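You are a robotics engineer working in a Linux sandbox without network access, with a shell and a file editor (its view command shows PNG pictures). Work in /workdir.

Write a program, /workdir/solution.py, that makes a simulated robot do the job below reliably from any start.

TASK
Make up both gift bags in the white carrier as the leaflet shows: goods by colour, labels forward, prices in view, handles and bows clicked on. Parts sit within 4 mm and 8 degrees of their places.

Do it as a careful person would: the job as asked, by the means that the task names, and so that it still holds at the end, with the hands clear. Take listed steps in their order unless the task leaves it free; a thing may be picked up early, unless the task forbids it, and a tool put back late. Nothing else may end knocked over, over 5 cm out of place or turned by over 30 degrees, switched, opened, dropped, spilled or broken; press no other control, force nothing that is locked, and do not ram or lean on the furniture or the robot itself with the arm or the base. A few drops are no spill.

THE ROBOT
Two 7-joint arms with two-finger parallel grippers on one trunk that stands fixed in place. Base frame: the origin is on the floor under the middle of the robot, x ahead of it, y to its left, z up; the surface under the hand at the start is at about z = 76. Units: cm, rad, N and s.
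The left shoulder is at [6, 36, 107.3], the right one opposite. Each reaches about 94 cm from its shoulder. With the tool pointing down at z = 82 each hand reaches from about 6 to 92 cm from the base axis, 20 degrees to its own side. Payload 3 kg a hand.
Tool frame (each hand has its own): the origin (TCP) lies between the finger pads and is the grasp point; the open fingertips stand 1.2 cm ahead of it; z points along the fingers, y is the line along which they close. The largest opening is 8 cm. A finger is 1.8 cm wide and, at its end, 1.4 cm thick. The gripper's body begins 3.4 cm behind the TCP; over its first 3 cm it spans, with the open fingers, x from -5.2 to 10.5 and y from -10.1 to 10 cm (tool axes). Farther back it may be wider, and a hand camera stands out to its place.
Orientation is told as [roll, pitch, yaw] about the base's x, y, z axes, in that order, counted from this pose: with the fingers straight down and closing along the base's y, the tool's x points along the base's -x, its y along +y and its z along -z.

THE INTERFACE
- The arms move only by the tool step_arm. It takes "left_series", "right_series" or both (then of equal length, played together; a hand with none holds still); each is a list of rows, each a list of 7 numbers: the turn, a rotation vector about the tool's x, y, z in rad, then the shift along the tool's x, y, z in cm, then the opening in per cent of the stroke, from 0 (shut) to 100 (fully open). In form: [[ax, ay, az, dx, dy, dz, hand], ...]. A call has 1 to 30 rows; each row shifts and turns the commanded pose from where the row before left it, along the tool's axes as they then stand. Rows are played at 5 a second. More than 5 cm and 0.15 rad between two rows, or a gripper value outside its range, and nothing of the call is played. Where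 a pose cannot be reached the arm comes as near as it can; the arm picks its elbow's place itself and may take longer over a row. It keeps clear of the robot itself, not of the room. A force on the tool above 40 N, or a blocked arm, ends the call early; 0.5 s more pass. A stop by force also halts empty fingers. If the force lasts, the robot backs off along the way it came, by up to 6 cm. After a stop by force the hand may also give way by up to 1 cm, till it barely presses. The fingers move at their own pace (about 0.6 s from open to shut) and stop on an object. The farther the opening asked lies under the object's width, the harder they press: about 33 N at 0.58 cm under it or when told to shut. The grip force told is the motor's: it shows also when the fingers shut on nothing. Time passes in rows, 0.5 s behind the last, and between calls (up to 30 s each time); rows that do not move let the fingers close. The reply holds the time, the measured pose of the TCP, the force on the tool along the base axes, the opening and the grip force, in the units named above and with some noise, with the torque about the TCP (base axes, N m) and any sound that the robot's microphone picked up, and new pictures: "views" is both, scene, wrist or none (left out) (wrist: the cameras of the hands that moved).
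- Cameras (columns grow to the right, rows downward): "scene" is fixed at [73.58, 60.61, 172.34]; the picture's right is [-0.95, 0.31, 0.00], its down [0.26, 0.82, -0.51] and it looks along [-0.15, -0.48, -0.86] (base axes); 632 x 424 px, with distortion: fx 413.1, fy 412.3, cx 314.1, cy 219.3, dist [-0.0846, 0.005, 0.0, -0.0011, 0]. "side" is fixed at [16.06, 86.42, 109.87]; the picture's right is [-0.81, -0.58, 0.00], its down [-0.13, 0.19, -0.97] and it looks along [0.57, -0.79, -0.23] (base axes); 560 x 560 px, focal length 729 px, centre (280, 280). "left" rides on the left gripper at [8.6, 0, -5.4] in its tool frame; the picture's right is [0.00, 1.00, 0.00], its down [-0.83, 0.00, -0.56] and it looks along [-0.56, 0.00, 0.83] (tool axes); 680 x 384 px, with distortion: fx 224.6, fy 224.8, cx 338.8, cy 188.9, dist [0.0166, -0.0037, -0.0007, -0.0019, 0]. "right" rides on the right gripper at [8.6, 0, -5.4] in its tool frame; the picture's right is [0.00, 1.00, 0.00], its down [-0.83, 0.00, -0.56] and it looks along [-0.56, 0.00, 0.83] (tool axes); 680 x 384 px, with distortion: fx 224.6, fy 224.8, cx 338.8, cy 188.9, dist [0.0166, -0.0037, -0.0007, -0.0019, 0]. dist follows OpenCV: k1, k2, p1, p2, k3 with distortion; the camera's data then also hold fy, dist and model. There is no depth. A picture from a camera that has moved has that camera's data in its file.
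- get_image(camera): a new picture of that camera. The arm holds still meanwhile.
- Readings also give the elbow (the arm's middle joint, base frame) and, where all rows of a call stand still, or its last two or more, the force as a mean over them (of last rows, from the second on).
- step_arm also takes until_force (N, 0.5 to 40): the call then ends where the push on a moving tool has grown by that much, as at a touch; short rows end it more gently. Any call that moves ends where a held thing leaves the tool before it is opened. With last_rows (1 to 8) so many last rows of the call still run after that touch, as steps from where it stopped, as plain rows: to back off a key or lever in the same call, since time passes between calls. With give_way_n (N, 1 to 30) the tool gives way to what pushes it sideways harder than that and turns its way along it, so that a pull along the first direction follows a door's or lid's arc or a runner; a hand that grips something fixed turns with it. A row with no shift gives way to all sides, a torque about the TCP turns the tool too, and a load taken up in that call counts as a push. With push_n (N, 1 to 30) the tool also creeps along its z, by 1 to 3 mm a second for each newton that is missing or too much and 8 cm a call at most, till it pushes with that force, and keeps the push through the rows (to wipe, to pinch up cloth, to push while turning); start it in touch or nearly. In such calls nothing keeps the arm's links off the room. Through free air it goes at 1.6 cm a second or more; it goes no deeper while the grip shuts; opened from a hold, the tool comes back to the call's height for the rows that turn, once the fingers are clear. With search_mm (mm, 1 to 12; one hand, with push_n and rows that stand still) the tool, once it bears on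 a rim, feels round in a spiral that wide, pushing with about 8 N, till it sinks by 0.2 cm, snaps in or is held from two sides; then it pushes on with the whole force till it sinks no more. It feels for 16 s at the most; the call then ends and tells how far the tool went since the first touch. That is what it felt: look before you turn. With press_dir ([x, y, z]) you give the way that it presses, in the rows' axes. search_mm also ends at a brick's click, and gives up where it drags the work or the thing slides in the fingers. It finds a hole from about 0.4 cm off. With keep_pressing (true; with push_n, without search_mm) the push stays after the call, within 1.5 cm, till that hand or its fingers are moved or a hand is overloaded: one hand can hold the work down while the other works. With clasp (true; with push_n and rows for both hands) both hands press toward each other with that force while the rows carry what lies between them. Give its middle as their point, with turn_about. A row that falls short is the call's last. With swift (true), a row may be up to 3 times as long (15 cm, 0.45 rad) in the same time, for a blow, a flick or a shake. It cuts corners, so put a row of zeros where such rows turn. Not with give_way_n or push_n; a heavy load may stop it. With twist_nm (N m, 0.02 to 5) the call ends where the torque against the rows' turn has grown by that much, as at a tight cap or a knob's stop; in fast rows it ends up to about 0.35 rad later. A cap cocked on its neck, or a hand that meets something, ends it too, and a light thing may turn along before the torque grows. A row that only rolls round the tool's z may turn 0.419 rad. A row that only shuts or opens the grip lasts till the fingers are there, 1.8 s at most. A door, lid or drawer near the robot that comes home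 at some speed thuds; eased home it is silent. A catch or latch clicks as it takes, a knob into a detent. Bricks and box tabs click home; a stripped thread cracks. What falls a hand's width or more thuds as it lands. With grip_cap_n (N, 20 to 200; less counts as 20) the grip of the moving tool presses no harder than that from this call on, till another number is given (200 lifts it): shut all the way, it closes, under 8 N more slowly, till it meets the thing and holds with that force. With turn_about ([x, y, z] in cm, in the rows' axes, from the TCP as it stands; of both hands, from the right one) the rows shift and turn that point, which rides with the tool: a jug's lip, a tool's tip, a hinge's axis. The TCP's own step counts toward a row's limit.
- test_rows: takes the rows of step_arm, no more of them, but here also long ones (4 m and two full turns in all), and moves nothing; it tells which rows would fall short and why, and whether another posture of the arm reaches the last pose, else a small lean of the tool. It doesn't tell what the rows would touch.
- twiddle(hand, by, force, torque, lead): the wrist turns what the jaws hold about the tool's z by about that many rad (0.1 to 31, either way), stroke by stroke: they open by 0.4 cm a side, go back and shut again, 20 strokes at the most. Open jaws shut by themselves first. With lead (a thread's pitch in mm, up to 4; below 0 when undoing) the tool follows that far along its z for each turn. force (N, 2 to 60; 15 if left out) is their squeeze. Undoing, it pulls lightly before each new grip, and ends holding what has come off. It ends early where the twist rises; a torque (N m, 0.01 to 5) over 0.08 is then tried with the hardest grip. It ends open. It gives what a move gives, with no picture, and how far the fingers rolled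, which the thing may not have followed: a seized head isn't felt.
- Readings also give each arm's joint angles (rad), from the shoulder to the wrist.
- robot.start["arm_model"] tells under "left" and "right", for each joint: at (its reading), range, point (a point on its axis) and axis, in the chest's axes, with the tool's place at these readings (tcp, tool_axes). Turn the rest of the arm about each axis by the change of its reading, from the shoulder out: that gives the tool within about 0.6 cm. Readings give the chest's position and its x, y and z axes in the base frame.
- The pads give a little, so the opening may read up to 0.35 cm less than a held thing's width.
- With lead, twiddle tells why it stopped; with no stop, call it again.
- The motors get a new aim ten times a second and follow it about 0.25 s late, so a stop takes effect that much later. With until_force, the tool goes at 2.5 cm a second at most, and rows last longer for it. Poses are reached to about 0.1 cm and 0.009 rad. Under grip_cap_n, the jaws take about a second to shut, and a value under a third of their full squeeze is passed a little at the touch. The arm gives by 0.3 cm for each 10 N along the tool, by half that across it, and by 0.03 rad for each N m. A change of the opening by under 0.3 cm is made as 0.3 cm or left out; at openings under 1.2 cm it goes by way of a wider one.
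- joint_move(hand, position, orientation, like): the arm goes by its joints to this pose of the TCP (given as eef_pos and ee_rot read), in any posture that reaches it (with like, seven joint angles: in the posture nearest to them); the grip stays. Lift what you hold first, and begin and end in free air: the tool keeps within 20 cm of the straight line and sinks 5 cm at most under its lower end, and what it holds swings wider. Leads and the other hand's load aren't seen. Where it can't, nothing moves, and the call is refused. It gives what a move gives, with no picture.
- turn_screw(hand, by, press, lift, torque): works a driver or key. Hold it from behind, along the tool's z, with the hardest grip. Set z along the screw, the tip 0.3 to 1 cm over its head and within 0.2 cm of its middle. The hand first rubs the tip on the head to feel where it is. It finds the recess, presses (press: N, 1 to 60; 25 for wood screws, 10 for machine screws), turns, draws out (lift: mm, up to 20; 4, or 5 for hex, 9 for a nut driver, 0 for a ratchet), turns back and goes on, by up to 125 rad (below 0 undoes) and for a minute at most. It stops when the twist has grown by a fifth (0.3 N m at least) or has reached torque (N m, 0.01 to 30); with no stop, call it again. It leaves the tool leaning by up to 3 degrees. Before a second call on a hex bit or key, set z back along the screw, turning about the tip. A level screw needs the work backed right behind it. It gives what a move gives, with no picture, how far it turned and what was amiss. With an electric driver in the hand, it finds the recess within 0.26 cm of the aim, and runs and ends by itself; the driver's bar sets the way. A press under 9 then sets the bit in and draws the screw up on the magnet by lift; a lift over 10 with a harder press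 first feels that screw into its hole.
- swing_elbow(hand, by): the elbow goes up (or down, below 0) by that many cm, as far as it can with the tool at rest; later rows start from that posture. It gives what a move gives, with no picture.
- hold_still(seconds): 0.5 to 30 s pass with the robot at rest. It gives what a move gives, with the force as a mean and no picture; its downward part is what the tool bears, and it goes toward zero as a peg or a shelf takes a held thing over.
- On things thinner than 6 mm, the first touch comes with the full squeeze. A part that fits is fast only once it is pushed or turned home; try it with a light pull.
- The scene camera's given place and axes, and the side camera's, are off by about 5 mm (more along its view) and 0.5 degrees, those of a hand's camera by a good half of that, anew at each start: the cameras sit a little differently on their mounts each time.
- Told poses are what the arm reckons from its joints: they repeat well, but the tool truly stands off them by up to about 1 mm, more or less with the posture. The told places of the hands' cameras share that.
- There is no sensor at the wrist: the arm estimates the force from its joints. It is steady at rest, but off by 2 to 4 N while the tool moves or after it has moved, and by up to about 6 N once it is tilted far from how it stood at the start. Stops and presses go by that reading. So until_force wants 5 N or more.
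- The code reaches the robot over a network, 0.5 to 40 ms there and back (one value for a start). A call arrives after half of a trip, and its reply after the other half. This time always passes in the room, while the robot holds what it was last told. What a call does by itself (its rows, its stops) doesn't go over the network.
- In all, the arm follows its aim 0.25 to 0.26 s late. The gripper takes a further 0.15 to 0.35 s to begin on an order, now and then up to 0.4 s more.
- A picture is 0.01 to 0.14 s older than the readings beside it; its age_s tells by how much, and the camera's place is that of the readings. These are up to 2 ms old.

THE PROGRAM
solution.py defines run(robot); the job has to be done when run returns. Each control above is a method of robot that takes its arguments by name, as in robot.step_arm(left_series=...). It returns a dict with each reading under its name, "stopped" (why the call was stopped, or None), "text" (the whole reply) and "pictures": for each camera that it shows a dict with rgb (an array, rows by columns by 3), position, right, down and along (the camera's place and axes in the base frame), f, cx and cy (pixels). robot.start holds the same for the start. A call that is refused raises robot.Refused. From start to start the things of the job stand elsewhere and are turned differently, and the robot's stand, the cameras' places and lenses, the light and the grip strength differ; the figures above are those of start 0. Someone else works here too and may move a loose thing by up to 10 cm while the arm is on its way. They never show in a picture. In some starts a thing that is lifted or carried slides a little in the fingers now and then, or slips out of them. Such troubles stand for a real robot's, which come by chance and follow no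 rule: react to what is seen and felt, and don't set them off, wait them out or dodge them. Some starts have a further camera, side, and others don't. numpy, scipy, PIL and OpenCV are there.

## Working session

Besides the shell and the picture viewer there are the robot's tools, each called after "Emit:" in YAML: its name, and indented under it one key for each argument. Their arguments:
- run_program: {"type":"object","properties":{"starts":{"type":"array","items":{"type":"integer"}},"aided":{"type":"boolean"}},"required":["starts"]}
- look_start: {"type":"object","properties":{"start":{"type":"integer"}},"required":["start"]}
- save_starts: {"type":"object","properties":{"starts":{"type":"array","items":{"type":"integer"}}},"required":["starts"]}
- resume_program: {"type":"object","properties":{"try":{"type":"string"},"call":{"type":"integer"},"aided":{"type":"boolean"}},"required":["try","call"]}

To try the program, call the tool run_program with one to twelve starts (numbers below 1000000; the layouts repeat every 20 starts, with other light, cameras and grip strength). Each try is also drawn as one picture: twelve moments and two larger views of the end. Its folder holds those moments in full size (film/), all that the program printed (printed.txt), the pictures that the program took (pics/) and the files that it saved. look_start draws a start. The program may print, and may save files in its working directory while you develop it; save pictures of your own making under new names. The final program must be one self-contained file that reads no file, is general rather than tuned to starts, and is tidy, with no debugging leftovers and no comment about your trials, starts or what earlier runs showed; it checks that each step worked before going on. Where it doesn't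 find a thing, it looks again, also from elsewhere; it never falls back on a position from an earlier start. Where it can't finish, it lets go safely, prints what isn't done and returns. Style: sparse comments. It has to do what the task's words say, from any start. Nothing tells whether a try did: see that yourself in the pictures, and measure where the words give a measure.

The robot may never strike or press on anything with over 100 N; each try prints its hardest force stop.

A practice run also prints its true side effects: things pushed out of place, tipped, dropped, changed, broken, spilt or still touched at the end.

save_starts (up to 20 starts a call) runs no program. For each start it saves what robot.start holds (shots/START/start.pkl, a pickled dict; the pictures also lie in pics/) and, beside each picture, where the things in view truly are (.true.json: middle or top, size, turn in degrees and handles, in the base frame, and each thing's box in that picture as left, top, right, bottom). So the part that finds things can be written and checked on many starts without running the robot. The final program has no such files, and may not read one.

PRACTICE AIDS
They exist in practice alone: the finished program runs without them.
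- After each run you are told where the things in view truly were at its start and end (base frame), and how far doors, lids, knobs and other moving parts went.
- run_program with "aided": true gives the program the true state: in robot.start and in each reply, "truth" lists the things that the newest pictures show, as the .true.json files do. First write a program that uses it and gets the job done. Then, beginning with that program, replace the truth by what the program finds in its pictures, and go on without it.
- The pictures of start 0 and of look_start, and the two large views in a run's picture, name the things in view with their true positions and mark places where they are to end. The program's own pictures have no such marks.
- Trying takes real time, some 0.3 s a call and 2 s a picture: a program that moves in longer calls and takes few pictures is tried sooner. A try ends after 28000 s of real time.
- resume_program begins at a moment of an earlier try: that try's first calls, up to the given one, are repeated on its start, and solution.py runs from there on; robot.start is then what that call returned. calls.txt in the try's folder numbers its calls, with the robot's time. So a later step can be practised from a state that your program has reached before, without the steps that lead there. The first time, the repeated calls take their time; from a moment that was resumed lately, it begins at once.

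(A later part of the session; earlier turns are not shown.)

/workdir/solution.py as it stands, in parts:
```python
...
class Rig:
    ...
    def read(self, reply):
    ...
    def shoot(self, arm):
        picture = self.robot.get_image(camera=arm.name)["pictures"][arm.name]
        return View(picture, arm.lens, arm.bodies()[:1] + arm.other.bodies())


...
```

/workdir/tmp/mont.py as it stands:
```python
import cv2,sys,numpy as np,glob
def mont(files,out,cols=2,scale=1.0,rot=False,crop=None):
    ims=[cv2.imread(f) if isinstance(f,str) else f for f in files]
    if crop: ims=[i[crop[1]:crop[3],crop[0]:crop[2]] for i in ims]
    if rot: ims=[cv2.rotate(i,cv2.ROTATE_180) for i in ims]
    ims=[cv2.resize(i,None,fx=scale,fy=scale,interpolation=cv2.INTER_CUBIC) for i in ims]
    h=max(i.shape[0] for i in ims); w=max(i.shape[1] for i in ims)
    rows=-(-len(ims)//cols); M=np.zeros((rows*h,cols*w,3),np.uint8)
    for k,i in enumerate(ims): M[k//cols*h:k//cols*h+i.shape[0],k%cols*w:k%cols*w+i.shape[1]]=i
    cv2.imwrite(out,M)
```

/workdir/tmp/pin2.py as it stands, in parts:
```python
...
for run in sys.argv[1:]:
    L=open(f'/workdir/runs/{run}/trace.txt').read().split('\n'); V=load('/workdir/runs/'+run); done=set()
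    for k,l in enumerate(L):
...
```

Emit:
run_program:
  starts: [184,185,186,187,188,189,190,191,192,194,196,199]

```text
start 184: the program ran to its end; ended at 1518 s after 665 calls; force stops 0; side effects: citrus bow is still touched; picture: runs/029_start184/film.png
truly, at the start (base frame, cm): white bag carrier middle [71.5, -1.1, 77.2], turned -88.0 degrees; purple gift tote middle [77.4, 37.7, 81.5], turned -90.0 degrees; violet shower gel middle [63.8, -42.2, 85.3], turned -90.0 degrees; violet body mist middle [69.4, -32.6, 86.5], turned -162.0 degrees; purple rose pouf middle [61.1, 22.7, 81.4], turned -90.0 degrees; price flag middle [75.7, 22.0, 81.5], turned -90.0 degrees; orange gift tote middle [63.6, 37.7, 81.5], turned -90.0 degrees; citrus shower gel middle [72.0, -42.2, 85.3], turned -90.0 degrees; citrus body mist middle [60.8, -33.3, 86.5], turned -52.0 degrees; orange rose pouf middle [68.7, 22.7, 81.4], turned -90.0 degrees; price flag middle [81.2, 22.0, 81.5], turned -90.0 degrees; purple tote handle middle [81.7, -32.7, 85.0], turned -90.0 degrees; purple clip bow middle [60.7, -25.4, 78.6], turned -74.0 degrees; orange tote handle middle [87.2, -32.7, 85.0], turned -90.0 degrees; orange clip bow middle [74.4, -24.9, 78.8], turned 99.0 degrees; bag board middle [70.5, 31.5, 77.5], turned -90.0 degrees
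truly, at the end (base frame, cm): white bag carrier middle [71.5, -1.1, 77.2], turned -88.0 degrees; purple gift tote middle [71.4, 7.6, 81.7], turned -88.0 degrees; violet shower gel middle [73.9, 10.5, 85.9], turned -87.0 degrees; violet body mist middle [74.1, 4.0, 87.1], turned -89.0 degrees; purple rose pouf middle [68.7, 9.4, 86.1], turned -89.0 degrees; price flag middle [67.4, -14.4, 86.2], turned -88.0 degrees; orange gift tote middle [71.9, -9.8, 81.7], turned -88.0 degrees; citrus shower gel middle [74.4, -7.1, 85.9], turned -87.0 degrees; citrus body mist middle [74.5, -13.4, 87.1], turned -87.0 degrees; orange rose pouf middle [69.2, -8.1, 86.1], turned -88.0 degrees; price flag middle [67.2, 3.0, 86.2], turned -88.0 degrees; purple tote handle middle [71.4, 7.6, 91.8], turned -88.0 degrees; purple clip bow middle [71.3, 7.6, 102.2], turned -89.0 degrees; orange tote handle middle [71.9, -9.8, 91.8], turned -88.0 degrees; orange clip bow middle [38.8, -42.5, 110.9], turned -42.0 degrees; water glass middle [60.0, -63.3, 81.3], turned -90.0 degrees
the orange bow could not be taken
the orange bow is not where it was
the orange bow cannot be handled as it is
the orange bow cannot be handled as it is
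the orange bow cannot be handled as it is
the orange bow cannot be handled as it is
the orange bow cannot be handled as it is
the orange bow cannot be handled as it is
the orange bow cannot be handled as it is
the orange bow cannot be handled as it is
Not done: orange bow onto orange handle

start 185: the program ran to its end; ended at 1242 s after 561 calls; force stops 0; side effects: none; picture: runs/029_start185/film.png
truly, at the start (base frame, cm): white bag carrier middle [69.0, -6.0, 77.2], turned -90.0 degrees; purple gift tote middle [71.3, 36.2, 81.5], turned -89.0 degrees; violet shower gel middle [57.8, -47.6, 85.3], turned -91.0 degrees; violet body mist middle [67.6, -36.7, 86.5], turned 89.0 degrees; purple rose pouf middle [55.3, 20.9, 81.4], turned -89.0 degrees; price flag middle [69.9, 20.5, 81.5], turned -89.0 degrees; orange gift tote middle [57.5, 35.9, 81.5], turned -89.0 degrees; citrus shower gel middle [66.0, -47.7, 85.3], turned -91.0 degrees; citrus body mist middle [55.8, -38.6, 86.5], turned -87.0 degrees; orange rose pouf middle [62.9, 21.1, 81.4], turned -89.0 degrees; price flag middle [75.4, 20.6, 81.5], turned -89.0 degrees; purple tote handle middle [76.0, -38.5, 85.0], turned -91.0 degrees; purple clip bow middle [53.8, -26.5, 78.0], turned -117.0 degrees; orange tote handle middle [81.5, -38.5, 85.0], turned -91.0 degrees; orange clip bow middle [67.5, -24.1, 79.2], turned 173.0 degrees; gift bag leaflet middle [84.2, 15.0, 90.8], turned -90.0 degrees
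truly, at the end (base frame, cm): white bag carrier middle [69.1, -5.8, 77.2], turned -90.0 degrees; purple gift tote middle [68.9, 2.8, 81.7], turned -90.0 degrees; violet shower gel middle [71.4, 5.4, 85.9], turned -93.0 degrees; violet body mist middle [71.4, -0.8, 87.1], turned -90.0 degrees; purple rose pouf middle [66.2, 4.7, 86.1], turned -90.0 degrees; price flag middle [64.5, -19.0, 86.2], turned -89.0 degrees; orange gift tote middle [69.1, -14.5, 81.7], turned -89.0 degrees; citrus shower gel middle [71.7, -11.7, 85.9], turned -89.0 degrees; citrus body mist middle [71.7, -18.1, 87.1], turned -87.0 degrees; orange rose pouf middle [66.6, -12.6, 86.1], turned -88.0 degrees; price flag middle [64.7, -1.6, 86.2], turned -90.0 degrees; purple tote handle middle [68.9, 2.8, 91.8], turned -90.0 degrees; purple clip bow middle [68.9, 2.9, 102.2], turned -90.0 degrees; orange tote handle middle [69.1, -14.5, 91.8], turned -89.0 degrees; orange clip bow middle [69.1, -14.5, 102.2], turned -86.0 degrees; 25 dollar hang tag middle [53.8, 53.7, 76.0], turned 177.0 degrees
Both bags are made up.

start 186: the program ran to its end; ended at 1311 s after 575 calls; force stops 0; side effects: none; picture: runs/029_start186/film.png
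truly, at the start (base frame, cm): white bag carrier middle [74.0, 9.0, 77.2], turned -90.0 degrees; purple gift tote middle [77.4, 47.7, 81.5], turned -90.0 degrees; violet shower gel middle [59.7, -32.2, 85.3], turned -8.0 degrees; violet body mist middle [70.2, -24.2, 86.5], turned -86.0 degrees; purple rose pouf middle [61.1, 32.7, 81.4], turned -90.0 degrees; price flag middle [75.7, 32.0, 81.5], turned -90.0 degrees; orange gift tote middle [63.6, 47.7, 81.5], turned -90.0 degrees; citrus shower gel middle [74.2, -31.0, 85.3], turned 18.0 degrees; citrus body mist middle [60.2, -24.1, 86.5], turned 110.0 degrees; orange rose pouf middle [68.7, 32.7, 81.4], turned -90.0 degrees; price flag middle [81.2, 32.0, 81.5], turned -90.0 degrees; purple tote handle middle [79.9, -22.6, 85.0], turned -86.0 degrees; purple clip bow middle [60.7, -8.2, 77.6], turned -102.0 degrees; orange tote handle middle [85.4, -22.2, 85.0], turned -86.0 degrees; orange clip bow middle [69.5, -15.2, 80.9], turned -86.0 degrees; bag board middle [70.5, 41.5, 77.5], turned -90.0 degrees
truly, at the end (base frame, cm): white bag carrier middle [74.0, 9.0, 77.2], turned -90.0 degrees; purple gift tote middle [74.0, 17.7, 81.7], turned -89.0 degrees; violet shower gel middle [76.7, 20.4, 85.9], turned -89.0 degrees; violet body mist middle [76.6, 14.0, 87.1], turned -89.0 degrees; purple rose pouf middle [71.4, 19.6, 86.1], turned -91.0 degrees; price flag middle [69.3, -4.1, 86.2], turned -90.0 degrees; orange gift tote middle [74.0, 0.3, 81.7], turned -90.0 degrees; citrus shower gel middle [76.7, 2.9, 85.9], turned -93.0 degrees; citrus body mist middle [76.6, -3.4, 87.1], turned -88.0 degrees; orange rose pouf middle [71.5, 2.3, 86.1], turned -90.0 degrees; price flag middle [69.5, 13.2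, 86.2], turned -89.0 degrees; purple tote handle middle [74.0, 17.7, 91.8], turned -89.0 degrees; purple clip bow middle [74.0, 17.7, 102.2], turned -89.0 degrees; orange tote handle middle [74.0, 0.3, 91.8], turned -90.0 degrees; orange clip bow middle [74.0, 0.3, 102.2], turned -90.0 degrees; empty gift bag back handle middle [71.5, -59.8, 100.7], turned -88.0 degrees
the purple tote is not where it was
Both bags are made up.

start 187: the program ran to its end; ended at 1185 s after 547 calls; force stops 0; side effects: none; picture: runs/029_start187/film.png
truly, at the start (base frame, cm): white bag carrier middle [78.7, -1.1, 77.2], turned -87.0 degrees; purple gift tote middle [82.4, 37.7, 81.5], turned -90.0 degrees; violet shower gel middle [64.1, -41.2, 85.3], turned -169.0 degrees; violet body mist middle [75.0, -34.4, 86.5], turned -90.0 degrees; purple rose pouf middle [66.1, 22.7, 81.4], turned -90.0 degrees; price flag middle [80.7, 22.0, 81.5], turned -90.0 degrees; orange gift tote middle [68.0, 41.1, 81.5], turned 71.0 degrees; citrus shower gel middle [78.0, -43.3, 85.3], turned -22.0 degrees; citrus body mist middle [66.8, -34.4, 86.5], turned -90.0 degrees; orange rose pouf middle [64.7, 14.6, 80.6], turned -87.0 degrees; price flag middle [86.2, 22.0, 81.5], turned -90.0 degrees; purple tote handle middle [84.8, -33.5, 85.0], turned -90.0 degrees; purple clip bow middle [63.7, -17.8, 77.7], turned -123.0 degrees; orange tote handle middle [90.3, -33.5, 85.0], turned -90.0 degrees; orange clip bow middle [69.5, -29.2, 79.0], turned -67.0 degrees; empty gift bag front handle middle [76.5, -73.1, 100.1], turned -90.0 degrees
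truly, at the end (base frame, cm): white bag carrier middle [78.7, -1.1, 77.2], turned -87.0 degrees; purple gift tote middle [78.2, 7.7, 81.7], turned -88.0 degrees; violet shower gel middle [80.7, 10.5, 85.9], turned -89.0 degrees; violet body mist middle [80.9, 4.2, 87.1], turned -87.0 degrees; purple rose pouf middle [75.6, 9.5, 86.1], turned -89.0 degrees; price flag middle [74.2, 3.2, 86.2], turned -88.0 degrees; orange gift tote middle [79.0, -9.8, 81.7], turned -87.0 degrees; citrus shower gel middle [81.6, -6.8, 85.9], turned -86.0 degrees; citrus body mist middle [81.7, -13.3, 87.1], turned -87.0 degrees; orange rose pouf middle [76.2, -8.0, 86.1], turned -87.0 degrees; price flag middle [75.0, -14.3, 86.2], turned -87.0 degrees; purple tote handle middle [78.2, 7.7, 91.8], turned -88.0 degrees; purple clip bow middle [78.2, 7.7, 102.2], turned -87.0 degrees; orange tote handle middle [79.1, -9.8, 91.8], turned -87.0 degrees; orange clip bow middle [79.0, -9.8, 102.2], turned -84.0 degrees; water glass middle [65.0, -63.3, 81.3], turned -90.0 degrees
Both bags are made up.

start 188: the program ran to its end; ended at 1163 s after 534 calls; force stops 0; side effects: none; picture: runs/029_start188/film.png
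truly, at the start (base frame, cm): white bag carrier middle [79.0, 4.0, 77.2], turned -90.0 degrees; purple gift tote middle [82.4, 42.7, 81.5], turned -90.0 degrees; violet shower gel middle [66.8, -37.9, 85.3], turned -90.0 degrees; violet body mist middle [77.1, -29.3, 86.5], turned 154.0 degrees; purple rose pouf middle [66.1, 27.7, 81.4], turned -90.0 degrees; price flag middle [80.7, 27.0, 81.5], turned -90.0 degrees; orange gift tote middle [68.6, 42.7, 81.5], turned -90.0 degrees; citrus shower gel middle [75.0, -37.9, 85.3], turned -90.0 degrees; citrus body mist middle [66.8, -29.4, 86.5], turned -90.0 degrees; orange rose pouf middle [73.7, 27.7, 81.4], turned -90.0 degrees; price flag middle [86.2, 27.0, 81.5], turned -90.0 degrees; purple tote handle middle [84.8, -28.5, 85.0], turned -90.0 degrees; purple clip bow middle [63.9, -16.6, 78.1], turned 44.0 degrees; orange tote handle middle [90.3, -28.5, 85.0], turned -90.0 degrees; orange clip bow middle [77.1, -17.3, 78.8], turned 120.0 degrees; bag board middle [75.5, 36.5, 77.5], turned -90.0 degrees
truly, at the end (base frame, cm): white bag carrier middle [79.0, 4.0, 77.2], turned -90.0 degrees; purple gift tote middle [79.0, 12.7, 81.7], turned -90.0 degrees; violet shower gel middle [81.7, 15.3, 85.9], turned -88.0 degrees; violet body mist middle [81.5, 8.9, 87.1], turned -90.0 degrees; purple rose pouf middle [76.4, 14.6, 86.1], turned -91.0 degrees; price flag middle [74.5, -9.2, 86.2], turned -90.0 degrees; orange gift tote middle [79.1, -4.7, 81.7], turned -90.0 degrees; citrus shower gel middle [81.7, -1.9, 85.9], turned -88.0 degrees; citrus body mist middle [81.7, -8.3, 87.1], turned -89.0 degrees; orange rose pouf middle [76.4, -2.9, 86.1], turned -90.0 degrees; price flag middle [74.6,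 8.3, 86.2], turned -91.0 degrees; purple tote handle middle [79.0, 12.7, 91.8], turned -91.0 degrees; purple clip bow middle [78.9, 12.7, 102.2], turned -89.0 degrees; orange tote handle middle [79.1, -4.7, 91.8], turned -89.0 degrees; orange clip bow middle [79.1, -4.7, 102.2], turned -88.0 degrees; water glass middle [65.0, -58.3, 81.3], turned -90.0 degrees
Both bags are made up.

start 189: the program ran to its end; ended at 1440 s after 669 calls; force stops 0; side effects: none; picture: runs/029_start189/film.png
truly, at the start (base frame, cm): white bag carrier middle [74.0, -1.0, 77.2], turned -90.0 degrees; purple gift tote middle [76.9, 38.7, 81.5], turned -90.0 degrees; violet shower gel middle [62.0, -41.1, 85.3], turned -123.0 degrees; violet body mist middle [70.0, -34.4, 86.5], turned -90.0 degrees; purple rose pouf middle [60.6, 23.7, 81.4], turned -90.0 degrees; price flag middle [75.2, 23.0, 81.5], turned -90.0 degrees; orange gift tote middle [63.4, 37.6, 81.5], turned -99.0 degrees; citrus shower gel middle [70.0, -42.9, 85.3], turned -90.0 degrees; citrus body mist middle [62.5, -17.1, 85.7], turned 13.0 degrees; orange rose pouf middle [68.2, 23.7, 81.4], turned -90.0 degrees; price flag middle [80.7, 23.0, 81.5], turned -90.0 degrees; purple tote handle middle [79.8, -33.5, 85.0], turned -90.0 degrees; purple clip bow middle [56.6, -25.7, 77.8], turned 123.0 degrees; orange tote handle middle [85.3, -33.5, 85.0], turned -90.0 degrees; orange clip bow middle [70.0, -25.3, 80.9], turned -90.0 degrees; bag board middle [70.0, 32.5, 77.5], turned -90.0 degrees
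truly, at the end (base frame, cm): white bag carrier middle [74.0, -1.0, 77.2], turned -90.0 degrees; purple gift tote middle [73.9, 7.7, 81.7], turned -90.0 degrees; violet shower gel middle [76.4, 10.4, 85.9], turned -92.0 degrees; violet body mist middle [76.5, 4.1, 87.1], turned -89.0 degrees; purple rose pouf middle [71.3, 9.5, 86.1], turned -91.0 degrees; price flag middle [69.6, -14.1, 86.2], turned -90.0 degrees; orange gift tote middle [73.9, -9.7, 81.7], turned -90.0 degrees; citrus shower gel middle [76.6, -7.1, 85.9], turned -90.0 degrees; citrus body mist middle [76.4, -13.3, 87.1], turned -89.0 degrees; orange rose pouf middle [71.2, -7.7, 86.1], turned -90.0 degrees; price flag middle [69.7, 3.3, 86.2], turned -90.0 degrees; purple tote handle middle [73.9, 7.7, 91.8], turned -90.0 degrees; purple clip bow middle [73.9, 7.7, 102.2], turned -87.0 degrees; orange tote handle middle [73.9, -9.7, 91.8], turned -90.0 degrees; orange clip bow middle [73.9, -9.7, 102.2], turned -89.0 degrees; empty gift bag back handle middle [71.5, -69.8, 100.7], turned -88.0 degrees
the orange tote did not go in
the orange tote cannot be handled as it is
the orange tote cannot be handled as it is
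the orange tote cannot be handled as it is
the orange tote cannot be handled as it is
the purple bow could not be taken
Both bags are made up.

start 190: the program ran to its end; ended at 1544 s after 712 calls; force stops 0; side effects: citrus gel on the floor; picture: runs/029_start190/film.png
truly, at the start (base frame, cm): white bag carrier middle [77.9, -0.5, 77.2], turned -86.0 degrees; purple gift tote middle [80.6, 39.5, 81.5], turned -86.0 degrees; violet shower gel middle [68.2, -42.5, 85.3], turned -88.0 degrees; violet body mist middle [81.3, -25.9, 86.5], turned -96.0 degrees; purple rose pouf middle [65.4, 23.5, 81.4], turned -86.0 degrees; price flag middle [80.0, 23.7, 81.5], turned -86.0 degrees; orange gift tote middle [66.9, 38.6, 81.5], turned -86.0 degrees; citrus shower gel middle [81.0, -41.0, 85.3], turned 8.0 degrees; citrus body mist middle [67.9, -34.0, 86.5], turned -88.0 degrees; orange rose pouf middle [73.0, 24.0, 81.4], turned -86.0 degrees; price flag middle [85.5, 24.1, 81.5], turned -86.0 degrees; purple tote handle middle [85.9, -32.5, 85.0], turned -88.0 degrees; purple clip bow middle [67.5, -24.9, 80.9], turned -88.0 degrees; orange tote handle middle [91.3, -32.3, 85.0], turned -88.0 degrees; orange clip bow middle [72.6, -24.0, 78.8], turned -91.0 degrees; bottle board middle [78.8, -32.7, 78.4], turned -88.0 degrees
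truly, at the end (base frame, cm): white bag carrier middle [77.9, -0.5, 77.2], turned -86.0 degrees; purple gift tote middle [77.4, 8.3, 81.7], turned -86.0 degrees; violet shower gel middle [79.9, 11.1, 85.9], turned -85.0 degrees; violet body mist middle [80.2, 4.8, 87.1], turned -84.0 degrees; purple rose pouf middle [74.6, 10.0, 86.1], turned -87.0 degrees; price flag middle [74.5, -13.9, 86.2], turned -86.0 degrees; orange gift tote middle [78.4, -9.1, 81.7], turned -86.0 degrees; citrus shower gel middle [49.5, 0.4, 2.2], turned 120.0 degrees; citrus body mist middle [81.2, -12.6, 87.1], turned -87.0 degrees; orange rose pouf middle [75.7, -7.3, 86.1], turned -85.0 degrees; price flag middle [73.1, 3.5, 86.2], turned -86.0 degrees; purple tote handle middle [77.4, 8.3, 91.8], turned -86.0 degrees; purple clip bow middle [77.4, 8.3, 102.2], turned -85.0 degrees; orange tote handle middle [78.4, -9.1, 91.8], turned -86.0 degrees; orange clip bow middle [78.4, -9.1, 102.2], turned -86.0 degrees; water glass middle [65.0, -63.3, 81.3], turned -90.0 degrees
the orange pouf did not go in
stopped in row 22 (right hand): the held thing left the tool; the commanded pose is now the measured one
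the orange gel slipped out of the hand
the orange gel cannot be handled as it is
the orange gel was not found
the orange gel was not found
Not done: orange gel onto orange tote

start 191: the program ran to its end; ended at 1349 s after 587 calls; force stops 0; side effects: none; picture: runs/029_start191/film.png
truly, at the start (base frame, cm): white bag carrier middle [71.4, 4.2, 77.2], turned -92.0 degrees; purple gift tote middle [77.4, 42.7, 81.5], turned -90.0 degrees; violet shower gel middle [61.8, -37.9, 85.3], turned -90.0 degrees; violet body mist middle [90.4, -3.5, 78.3], turned 178.0 degrees; purple rose pouf middle [61.1, 27.7, 81.4], turned -90.0 degrees; price flag middle [75.7, 27.0, 81.5], turned -90.0 degrees; orange gift tote middle [63.6, 42.7, 81.5], turned -90.0 degrees; citrus shower gel middle [70.0, -37.9, 85.3], turned -90.0 degrees; citrus body mist middle [61.8, -29.4, 86.5], turned -90.0 degrees; orange rose pouf middle [68.7, 27.7, 81.4], turned -90.0 degrees; price flag middle [81.2, 27.0, 81.5], turned -90.0 degrees; purple tote handle middle [79.8, -28.5, 85.0], turned -90.0 degrees; purple clip bow middle [56.9, -12.2, 77.5], turned 99.0 degrees; orange tote handle middle [85.3, -28.5, 85.0], turned -90.0 degrees; orange clip bow middle [59.2, -21.7, 78.7], turned -80.0 degrees; bag board middle [70.5, 36.5, 77.5], turned -90.0 degrees
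truly, at the end (base frame, cm): white bag carrier middle [71.4, 4.2, 77.2], turned -92.0 degrees; purple gift tote middle [71.7, 12.9, 81.7], turned -92.0 degrees; violet shower gel middle [74.4, 15.5, 85.9], turned -90.0 degrees; violet body mist middle [74.1, 9.0, 87.1], turned -95.0 degrees; purple rose pouf middle [69.2, 14.8, 86.1], turned -93.0 degrees; price flag middle [66.3, -8.7, 86.2], turned -92.0 degrees; orange gift tote middle [71.0, -4.5, 81.7], turned -92.0 degrees; citrus shower gel middle [73.8, -2.1, 85.9], turned -95.0 degrees; citrus body mist middle [73.4, -8.2, 87.1], turned -90.0 degrees; orange rose pouf middle [68.5, -2.5, 86.1], turned -93.0 degrees; price flag middle [67.3, 8.6, 86.2], turned -92.0 degrees; purple tote handle middle [71.7, 12.9, 91.8], turned -92.0 degrees; purple clip bow middle [71.7, 12.9, 102.2], turned -89.0 degrees; orange tote handle middle [71.0, -4.5, 91.8], turned -91.0 degrees; orange clip bow middle [71.0, -4.5, 102.2], turned -89.0 degrees; empty gift bag back handle middle [71.5, -64.8, 100.7], turned -88.0 degrees
the purple mist is not where it was
Both bags are made up.

start 192: the program ran to its end; ended at 1772 s after 751 calls; force stops 0; side effects: none; picture: runs/029_start192/film.png
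truly, at the start (base frame, cm): white bag carrier middle [77.4, 4.4, 77.2], turned -90.0 degrees; purple gift tote middle [82.4, 42.7, 81.5], turned -90.0 degrees; violet shower gel middle [66.8, -37.6, 85.3], turned -94.0 degrees; violet body mist middle [81.1, -29.7, 86.5], turned -91.0 degrees; purple rose pouf middle [66.1, 27.7, 81.4], turned -90.0 degrees; price flag middle [80.7, 27.0, 81.5], turned -90.0 degrees; orange gift tote middle [68.6, 42.7, 81.5], turned -90.0 degrees; citrus shower gel middle [75.0, -38.1, 85.3], turned -94.0 degrees; citrus body mist middle [69.3, -30.5, 86.5], turned -3.0 degrees; orange rose pouf middle [73.7, 27.7, 81.4], turned -90.0 degrees; price flag middle [86.2, 27.0, 81.5], turned -90.0 degrees; purple tote handle middle [85.4, -29.3, 85.0], turned -94.0 degrees; purple clip bow middle [67.9, -20.0, 80.9], turned -94.0 degrees; orange tote handle middle [90.9, -29.7, 85.0], turned -94.0 degrees; orange clip bow middle [78.0, -23.4, 78.8], turned 48.0 degrees; bag board middle [75.5, 36.5, 77.5], turned -90.0 degrees
truly, at the end (base frame, cm): white bag carrier middle [77.4, 4.4, 77.2], turned -90.0 degrees; purple gift tote middle [77.3, 13.3, 81.7], turned -90.0 degrees; violet shower gel middle [67.5, 7.8, 78.2], turned 180.0 degrees; violet body mist middle [79.9, 9.7, 87.1], turned -89.0 degrees; purple rose pouf middle [75.9, 15.1, 85.6], turned -88.0 degrees; price flag middle [72.9, -8.9, 86.2], turned -90.0 degrees; orange gift tote middle [77.5, -4.4, 81.7], turned -90.0 degrees; citrus shower gel middle [80.1, -1.6, 85.9], turned -88.0 degrees; citrus body mist middle [80.0, -8.0, 87.1], turned -87.0 degrees; orange rose pouf middle [75.0, -2.5, 86.1], turned -92.0 degrees; price flag middle [72.6, 8.9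, 86.2], turned -90.0 degrees; purple tote handle middle [77.3, 13.3, 91.8], turned -90.0 degrees; purple clip bow middle [77.2, 13.3, 102.2], turned -88.0 degrees; orange tote handle middle [77.5, -4.4, 91.8], turned -89.0 degrees; orange clip bow middle [77.4, -4.4, 102.2], turned -89.0 degrees; water glass middle [65.0, -58.3, 81.3], turned -90.0 degrees
stopped in row 5 (left hand): the held thing left the tool; the commanded pose is now the measured one
the purple gel slipped out of the hand
the purple gel cannot be handled as it is
the purple gel cannot be handled as it is
the purple gel cannot be handled as it is
the purple gel cannot be handled as it is
the purple gel cannot be handled as it is
the purple gel cannot be handled as it is
the purple gel cannot be handled as it is
the purple gel cannot be handled as it is
Not done: purple gel onto purple tote

start 194: the program ran to its end; ended at 1235 s after 586 calls; force stops 0; side effects: none; picture: runs/029_start194/film.png
truly, at the start (base frame, cm): white bag carrier middle [79.6, -10.2, 77.2], turned -92.0 degrees; purple gift tote middle [82.4, 27.7, 81.5], turned -90.0 degrees; violet shower gel middle [66.8, -52.9, 85.3], turned -90.0 degrees; violet body mist middle [76.9, -45.8, 86.5], turned 8.0 degrees; purple rose pouf middle [66.1, 12.7, 81.4], turned -90.0 degrees; price flag middle [80.7, 12.0, 81.5], turned -90.0 degrees; orange gift tote middle [68.6, 27.7, 81.5], turned -90.0 degrees; citrus shower gel middle [75.0, -52.9, 85.3], turned -90.0 degrees; citrus body mist middle [66.8, -44.4, 86.5], turned -90.0 degrees; orange rose pouf middle [73.7, 12.7, 81.4], turned -90.0 degrees; price flag middle [86.2, 12.0, 81.5], turned -90.0 degrees; purple tote handle middle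 [84.8, -43.5, 85.0], turned -90.0 degrees; purple clip bow middle [61.5, -34.0, 77.8], turned -114.0 degrees; orange tote handle middle [90.3, -43.5, 85.0], turned -90.0 degrees; orange clip bow middle [75.0, -35.3, 80.9], turned -90.0 degrees; bag board middle [75.5, 21.5, 77.5], turned -90.0 degrees
truly, at the end (base frame, cm): white bag carrier middle [79.6, -10.2, 77.2], turned -92.0 degrees; purple gift tote middle [80.0, -1.5, 81.7], turned -92.0 degrees; violet shower gel middle [82.8, 1.0, 85.9], turned -94.0 degrees; violet body mist middle [82.3, -5.2, 87.1], turned -91.0 degrees; purple rose pouf middle [77.5, 0.5, 86.1], turned -92.0 degrees; price flag middle [74.5, -23.0, 86.2], turned -92.0 degrees; orange gift tote middle [79.3, -18.9, 81.7], turned -92.0 degrees; citrus shower gel middle [81.9, -16.3, 85.9], turned -95.0 degrees; citrus body mist middle [81.6, -22.6, 87.1], turned -91.0 degrees; orange rose pouf middle [76.7, -16.8, 86.1], turned -91.0 degrees; price flag middle [75.3, -5.7, 86.2], turned -93.0 degrees; purple tote handle middle [80.0, -1.5, 91.8], turned -92.0 degrees; purple clip bow middle [80.0, -1.5, 102.2], turned -91.0 degrees; orange tote handle middle [79.3, -18.9, 91.8], turned -92.0 degrees; orange clip bow middle [79.3, -18.8, 102.2], turned -90.0 degrees; 25 dollar hang tag middle [63.8, 48.7, 76.0], turned 177.0 degrees
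Both bags are made up.

start 196: the program ran to its end; ended at 1801 s after 785 calls; force stops 0; side effects: none; picture: runs/029_start196/film.png
truly, at the start (base frame, cm): white bag carrier middle [79.0, -11.0, 77.2], turned -90.0 degrees; purple gift tote middle [82.4, 27.7, 81.5], turned -90.0 degrees; violet shower gel middle [66.8, -52.9, 85.3], turned -90.0 degrees; violet body mist middle [79.9, -44.2, 86.5], turned -137.0 degrees; purple rose pouf middle [64.0, 6.4, 80.6], turned 178.0 degrees; price flag middle [80.7, 12.0, 81.5], turned -90.0 degrees; orange gift tote middle [68.6, 27.7, 81.5], turned -90.0 degrees; citrus shower gel middle [75.0, -52.9, 85.3], turned -90.0 degrees; citrus body mist middle [66.8, -44.4, 86.5], turned -90.0 degrees; orange rose pouf middle [73.7, 12.7, 81.4], turned -90.0 degrees; price flag middle [86.2, 12.0, 81.5], turned -90.0 degrees; purple tote handle middle [84.8, -43.5, 85.0], turned -90.0 degrees; purple clip bow middle [63.3, -34.1, 78.4], turned -129.0 degrees; orange tote handle middle [90.3, -43.5, 85.0], turned -90.0 degrees; orange clip bow middle [76.3, -31.2, 78.5], turned 167.0 degrees; bag board middle [75.5, 21.5, 77.5], turned -90.0 degrees
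truly, at the end (base frame, cm): white bag carrier middle [79.0, -11.0, 77.2], turned -90.0 degrees; purple gift tote middle [79.0, -2.2, 81.7], turned -89.0 degrees; violet shower gel middle [81.5, 0.4, 85.9], turned -92.0 degrees; violet body mist middle [81.6, -5.9, 87.1], turned -89.0 degrees; purple rose pouf middle [76.4, -0.4, 86.1], turned -87.0 degrees; price flag middle [74.4, -24.3, 86.2], turned -89.0 degrees; orange gift tote middle [79.0, -19.8, 81.7], turned -89.0 degrees; citrus shower gel middle [81.5, -17.0, 85.9], turned -90.0 degrees; citrus body mist middle [81.6, -23.3, 87.1], turned -87.0 degrees; orange rose pouf middle [76.2, -17.9, 86.1], turned -89.0 degrees; price flag middle [74.4, -6.6, 86.2], turned -89.0 degrees; purple tote handle middle [79.0, -2.2, 91.8], turned -89.0 degrees; purple clip bow middle [79.0, -2.2, 102.2], turned -87.0 degrees; orange tote handle middle [79.0, -19.8, 91.8], turned -89.0 degrees; orange clip bow middle [78.9, -19.7, 102.2], turned -91.0 degrees; 25 dollar hang tag middle [63.8, 48.7, 76.0], turned 177.0 degrees
no free way for the left hand
the orange bow is not where it was
the orange bow is not where it was
the orange bow is not where it was
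the orange bow is not where it was
Both bags are made up.

start 199: the program ran to its end; ended at 1505 s after 634 calls; force stops 0; side effects: none; picture: runs/029_start199/film.png
truly, at the start (base frame, cm): white bag carrier middle [69.0, 9.0, 77.2], turned -90.0 degrees; purple gift tote middle [72.4, 47.7, 81.5], turned -90.0 degrees; violet shower gel middle [56.8, -32.9, 85.3], turned -90.0 degrees; violet body mist middle [80.7, 0.7, 78.3], turned 3.0 degrees; purple rose pouf middle [56.1, 32.7, 81.4], turned -90.0 degrees; price flag middle [70.7, 32.0, 81.5], turned -90.0 degrees; orange gift tote middle [57.3, 49.1, 81.5], turned 70.0 degrees; citrus shower gel middle [67.1, -33.2, 85.3], turned -10.0 degrees; citrus body mist middle [66.8, -25.6, 86.5], turned -123.0 degrees; orange rose pouf middle [63.7, 32.7, 81.4], turned -90.0 degrees; price flag middle [76.2, 32.0, 81.5], turned -90.0 degrees; purple tote handle middle [74.8, -23.5, 85.0], turned -90.0 degrees; purple clip bow middle [57.7, -10.5, 78.2], turned 172.0 degrees; orange tote handle middle [80.3, -23.5, 85.0], turned -90.0 degrees; orange clip bow middle [65.0, -15.3, 80.9], turned -90.0 degrees; bag board middle [65.5, 41.5, 77.5], turned -90.0 degrees
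truly, at the end (base frame, cm): white bag carrier middle [69.0, 9.0, 77.2], turned -90.0 degrees; purple gift tote middle [69.0, 17.9, 81.7], turned -90.0 degrees; violet shower gel middle [71.6, 20.6, 85.9], turned -87.0 degrees; violet body mist middle [71.7, 14.2, 87.1], turned -91.0 degrees; purple rose pouf middle [66.3, 19.8, 86.1], turned -91.0 degrees; price flag middle [64.3, -4.0, 86.2], turned -90.0 degrees; orange gift tote middle [68.9, 0.3, 81.7], turned -90.0 degrees; citrus shower gel middle [71.4, 2.9, 85.9], turned -93.0 degrees; citrus body mist middle [71.4, -3.4, 87.1], turned -88.0 degrees; orange rose pouf middle [66.3, 2.2, 86.1], turned -88.0 degrees; price flag middle [64.7, 13.4, 86.2], turned -90.0 degrees; purple tote handle middle [69.0, 17.9, 91.8], turned -90.0 degrees; purple clip bow middle [68.9, 17.9, 102.2], turned -90.0 degrees; orange tote handle middle [69.0, 0.3, 91.8], turned -90.0 degrees; orange clip bow middle [68.9, 0.3, 102.2], turned -90.0 degrees; empty gift bag back handle middle [66.5, -59.8, 100.7], turned -88.0 degrees
the purple mist is not where it was
stopped in row 3 (left hand): the held thing left the tool; the commanded pose is now the measured one
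the purple bow slipped out of the hand
Both bags are made up.
```

```bash
cd /workdir
ls runs | tail -15; cmp solution.py tmp/solution_029.py && echo same
cat > tmp/pics.py <<'E'
import os,sys
exec(open('/workdir/tmp/mont.py').read())
# pics.py RUNDIR fromcall tocall [cols scale step]
d='/workdir/runs/'+sys.argv[1]+'/'; calls=[l.split() for l in open(d+'calls.txt')]
gi=[(int(c[0]),c[1]) for c in calls if c[3]=='get_image']
fs=sorted((f for f in os.listdir(d+'pics') if f.endswith('png') and not f.startswith('000')),key=lambda f:int(f.split('_')[0]))
a=sys.argv[4:]+[3,0.8,1][len(sys.argv)-4:]; ims=[]
for (g,t),f in list(zip(gi,fs)):
    if int(sys.argv[2])<=g<=int(sys.argv[3]):
        im=cv2.rotate(cv2.imread(d+'pics/'+f),cv2.ROTATE_180); cv2.putText(im,f'{g} {t}s {f}',(10,40),0,0.8,(0,255,0),2); ims.append(im)
ims=ims[::int(a[2])]; print(len(ims)); mont(ims,'/workdir/tmp/m.png',int(a[0]),float(a[1]))
E
```

```text
027_start183
028_start176
028_start178
029_start184
029_start185
029_start186
029_start187
029_start188
029_start189
029_start190
029_start191
029_start192
029_start194
029_start196
029_start199
same
```

View /workdir/runs/029_start190/film.png

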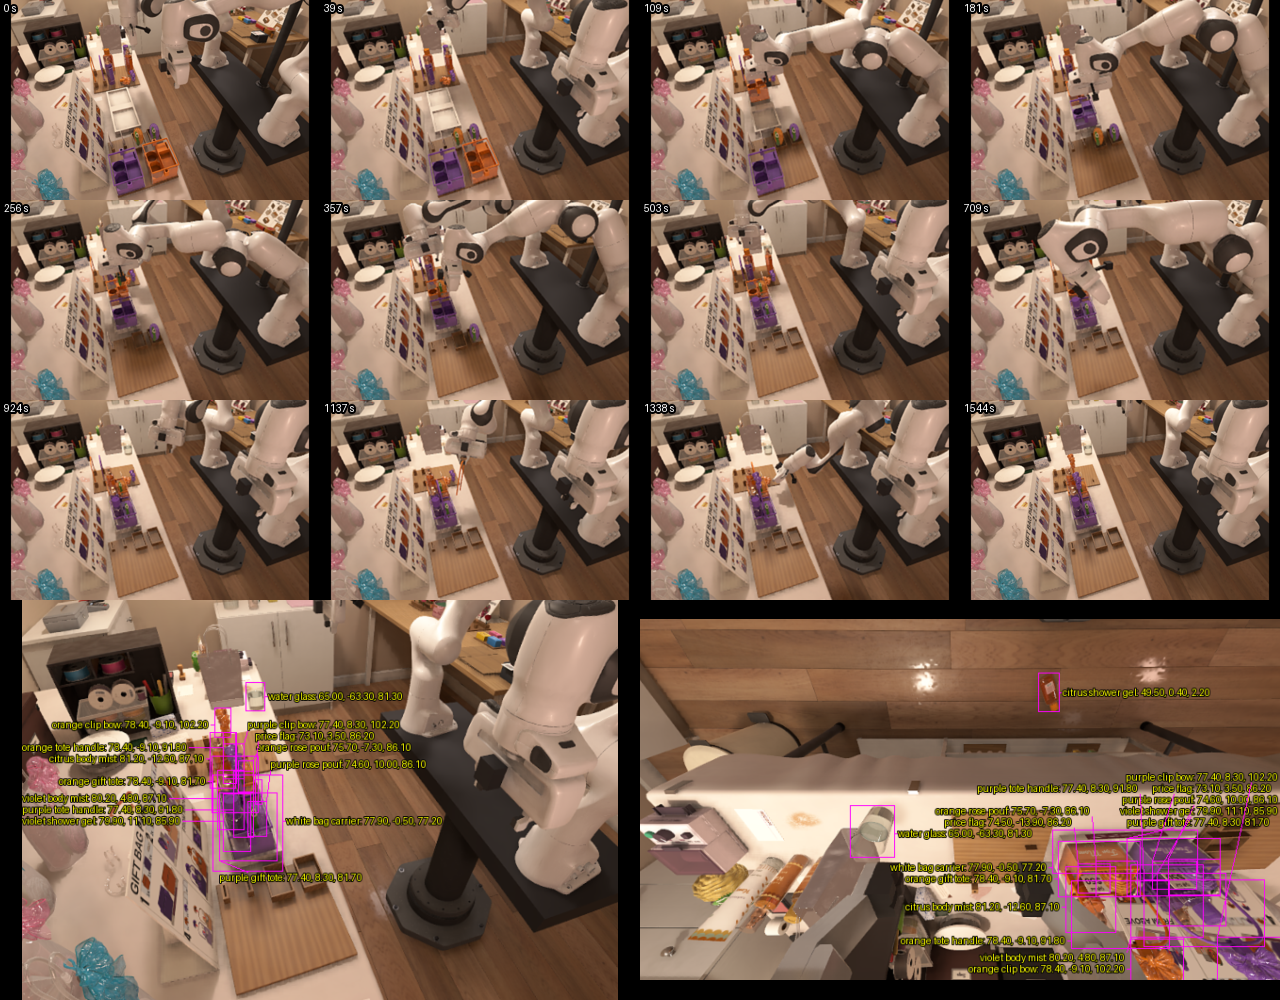

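```bash
cd /workdir && awk '$2>560 && $2<860' runs/029_start190/calls.txt | awk '{printf "%s:%s%s ", $1,$2,($4=="get_image"?"*":"")}'; echo; python tmp/pics.py 029_start190 305 350 3 0.85
```

```text
286:563.8 287:566.2 288:566.2* 289:568.6 290:568.6* 291:572.4 292:572.5* 293:576.3 294:576.3* 295:579.9 296:579.9* 297:582.9 298:583.0* 299:585.7 300:585.8* 301:588.4 302:588.4* 303:590.8 304:593.2 305:593.2* 306:595.6 307:595.6* 308:599.6 309:599.6* 310:603.2 311:603.3* 312:608.5 313:608.5* 314:612.1 315:612.2* 316:614.7 317:614.8* 318:617.7 319:634.8 320:634.9* 321:641.5 322:641.5* 323:647.8 324:647.8* 325:654.1 326:654.1* 327:660.4 328:660.4* 329:666.5 330:672.0 331:672.0* 332:678.1 333:678.1* 334:684.7 335:684.8* 336:691.6 337:692.6 338:692.6* 339:692.9* 340:696.6 341:699.1 342:699.1* 343:701.5 344:701.5* 345:705.5 346:705.6* 347:708.6 348:708.6* 349:712.2 350:712.2* 351:715.2 352:715.3* 353:718.0 354:718.1* 355:720.7 356:720.7* 357:722.9 358:725.3 359:725.3* 360:728.5 361:728.5* 362:733.1 363:733.1* 364:737.3 365:737.4* 366:740.8 367:740.8* 368:743.8 369:743.8* 370:747.4 371:747.4* 372:750.0 373:750.0* 374:752.4 375:773.6 376:773.6* 377:774.8 378:777.0 379:778.7 380:780.5 381:781.9 382:786.8 383:786.8* 384:790.1 385:790.2* 386:794.1 387:794.1* 388:795.6 389:796.6 390:798.1 391:799.6 392:801.6 393:805.6 394:807.8 395:809.1 396:811.1 397:811.1* 398:811.2* 399:815.8 400:819.6 401:819.6* 402:820.8 403:822.8 404:824.7 405:826.5 406:827.9 407:831.9 408:831.9* 409:836.7 410:836.7* 411:843.5 412:847.1 413:847.1* 414:849.5 415:850.4 416:852.0 417:853.3 418:855.2 419:859.2 
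22
```

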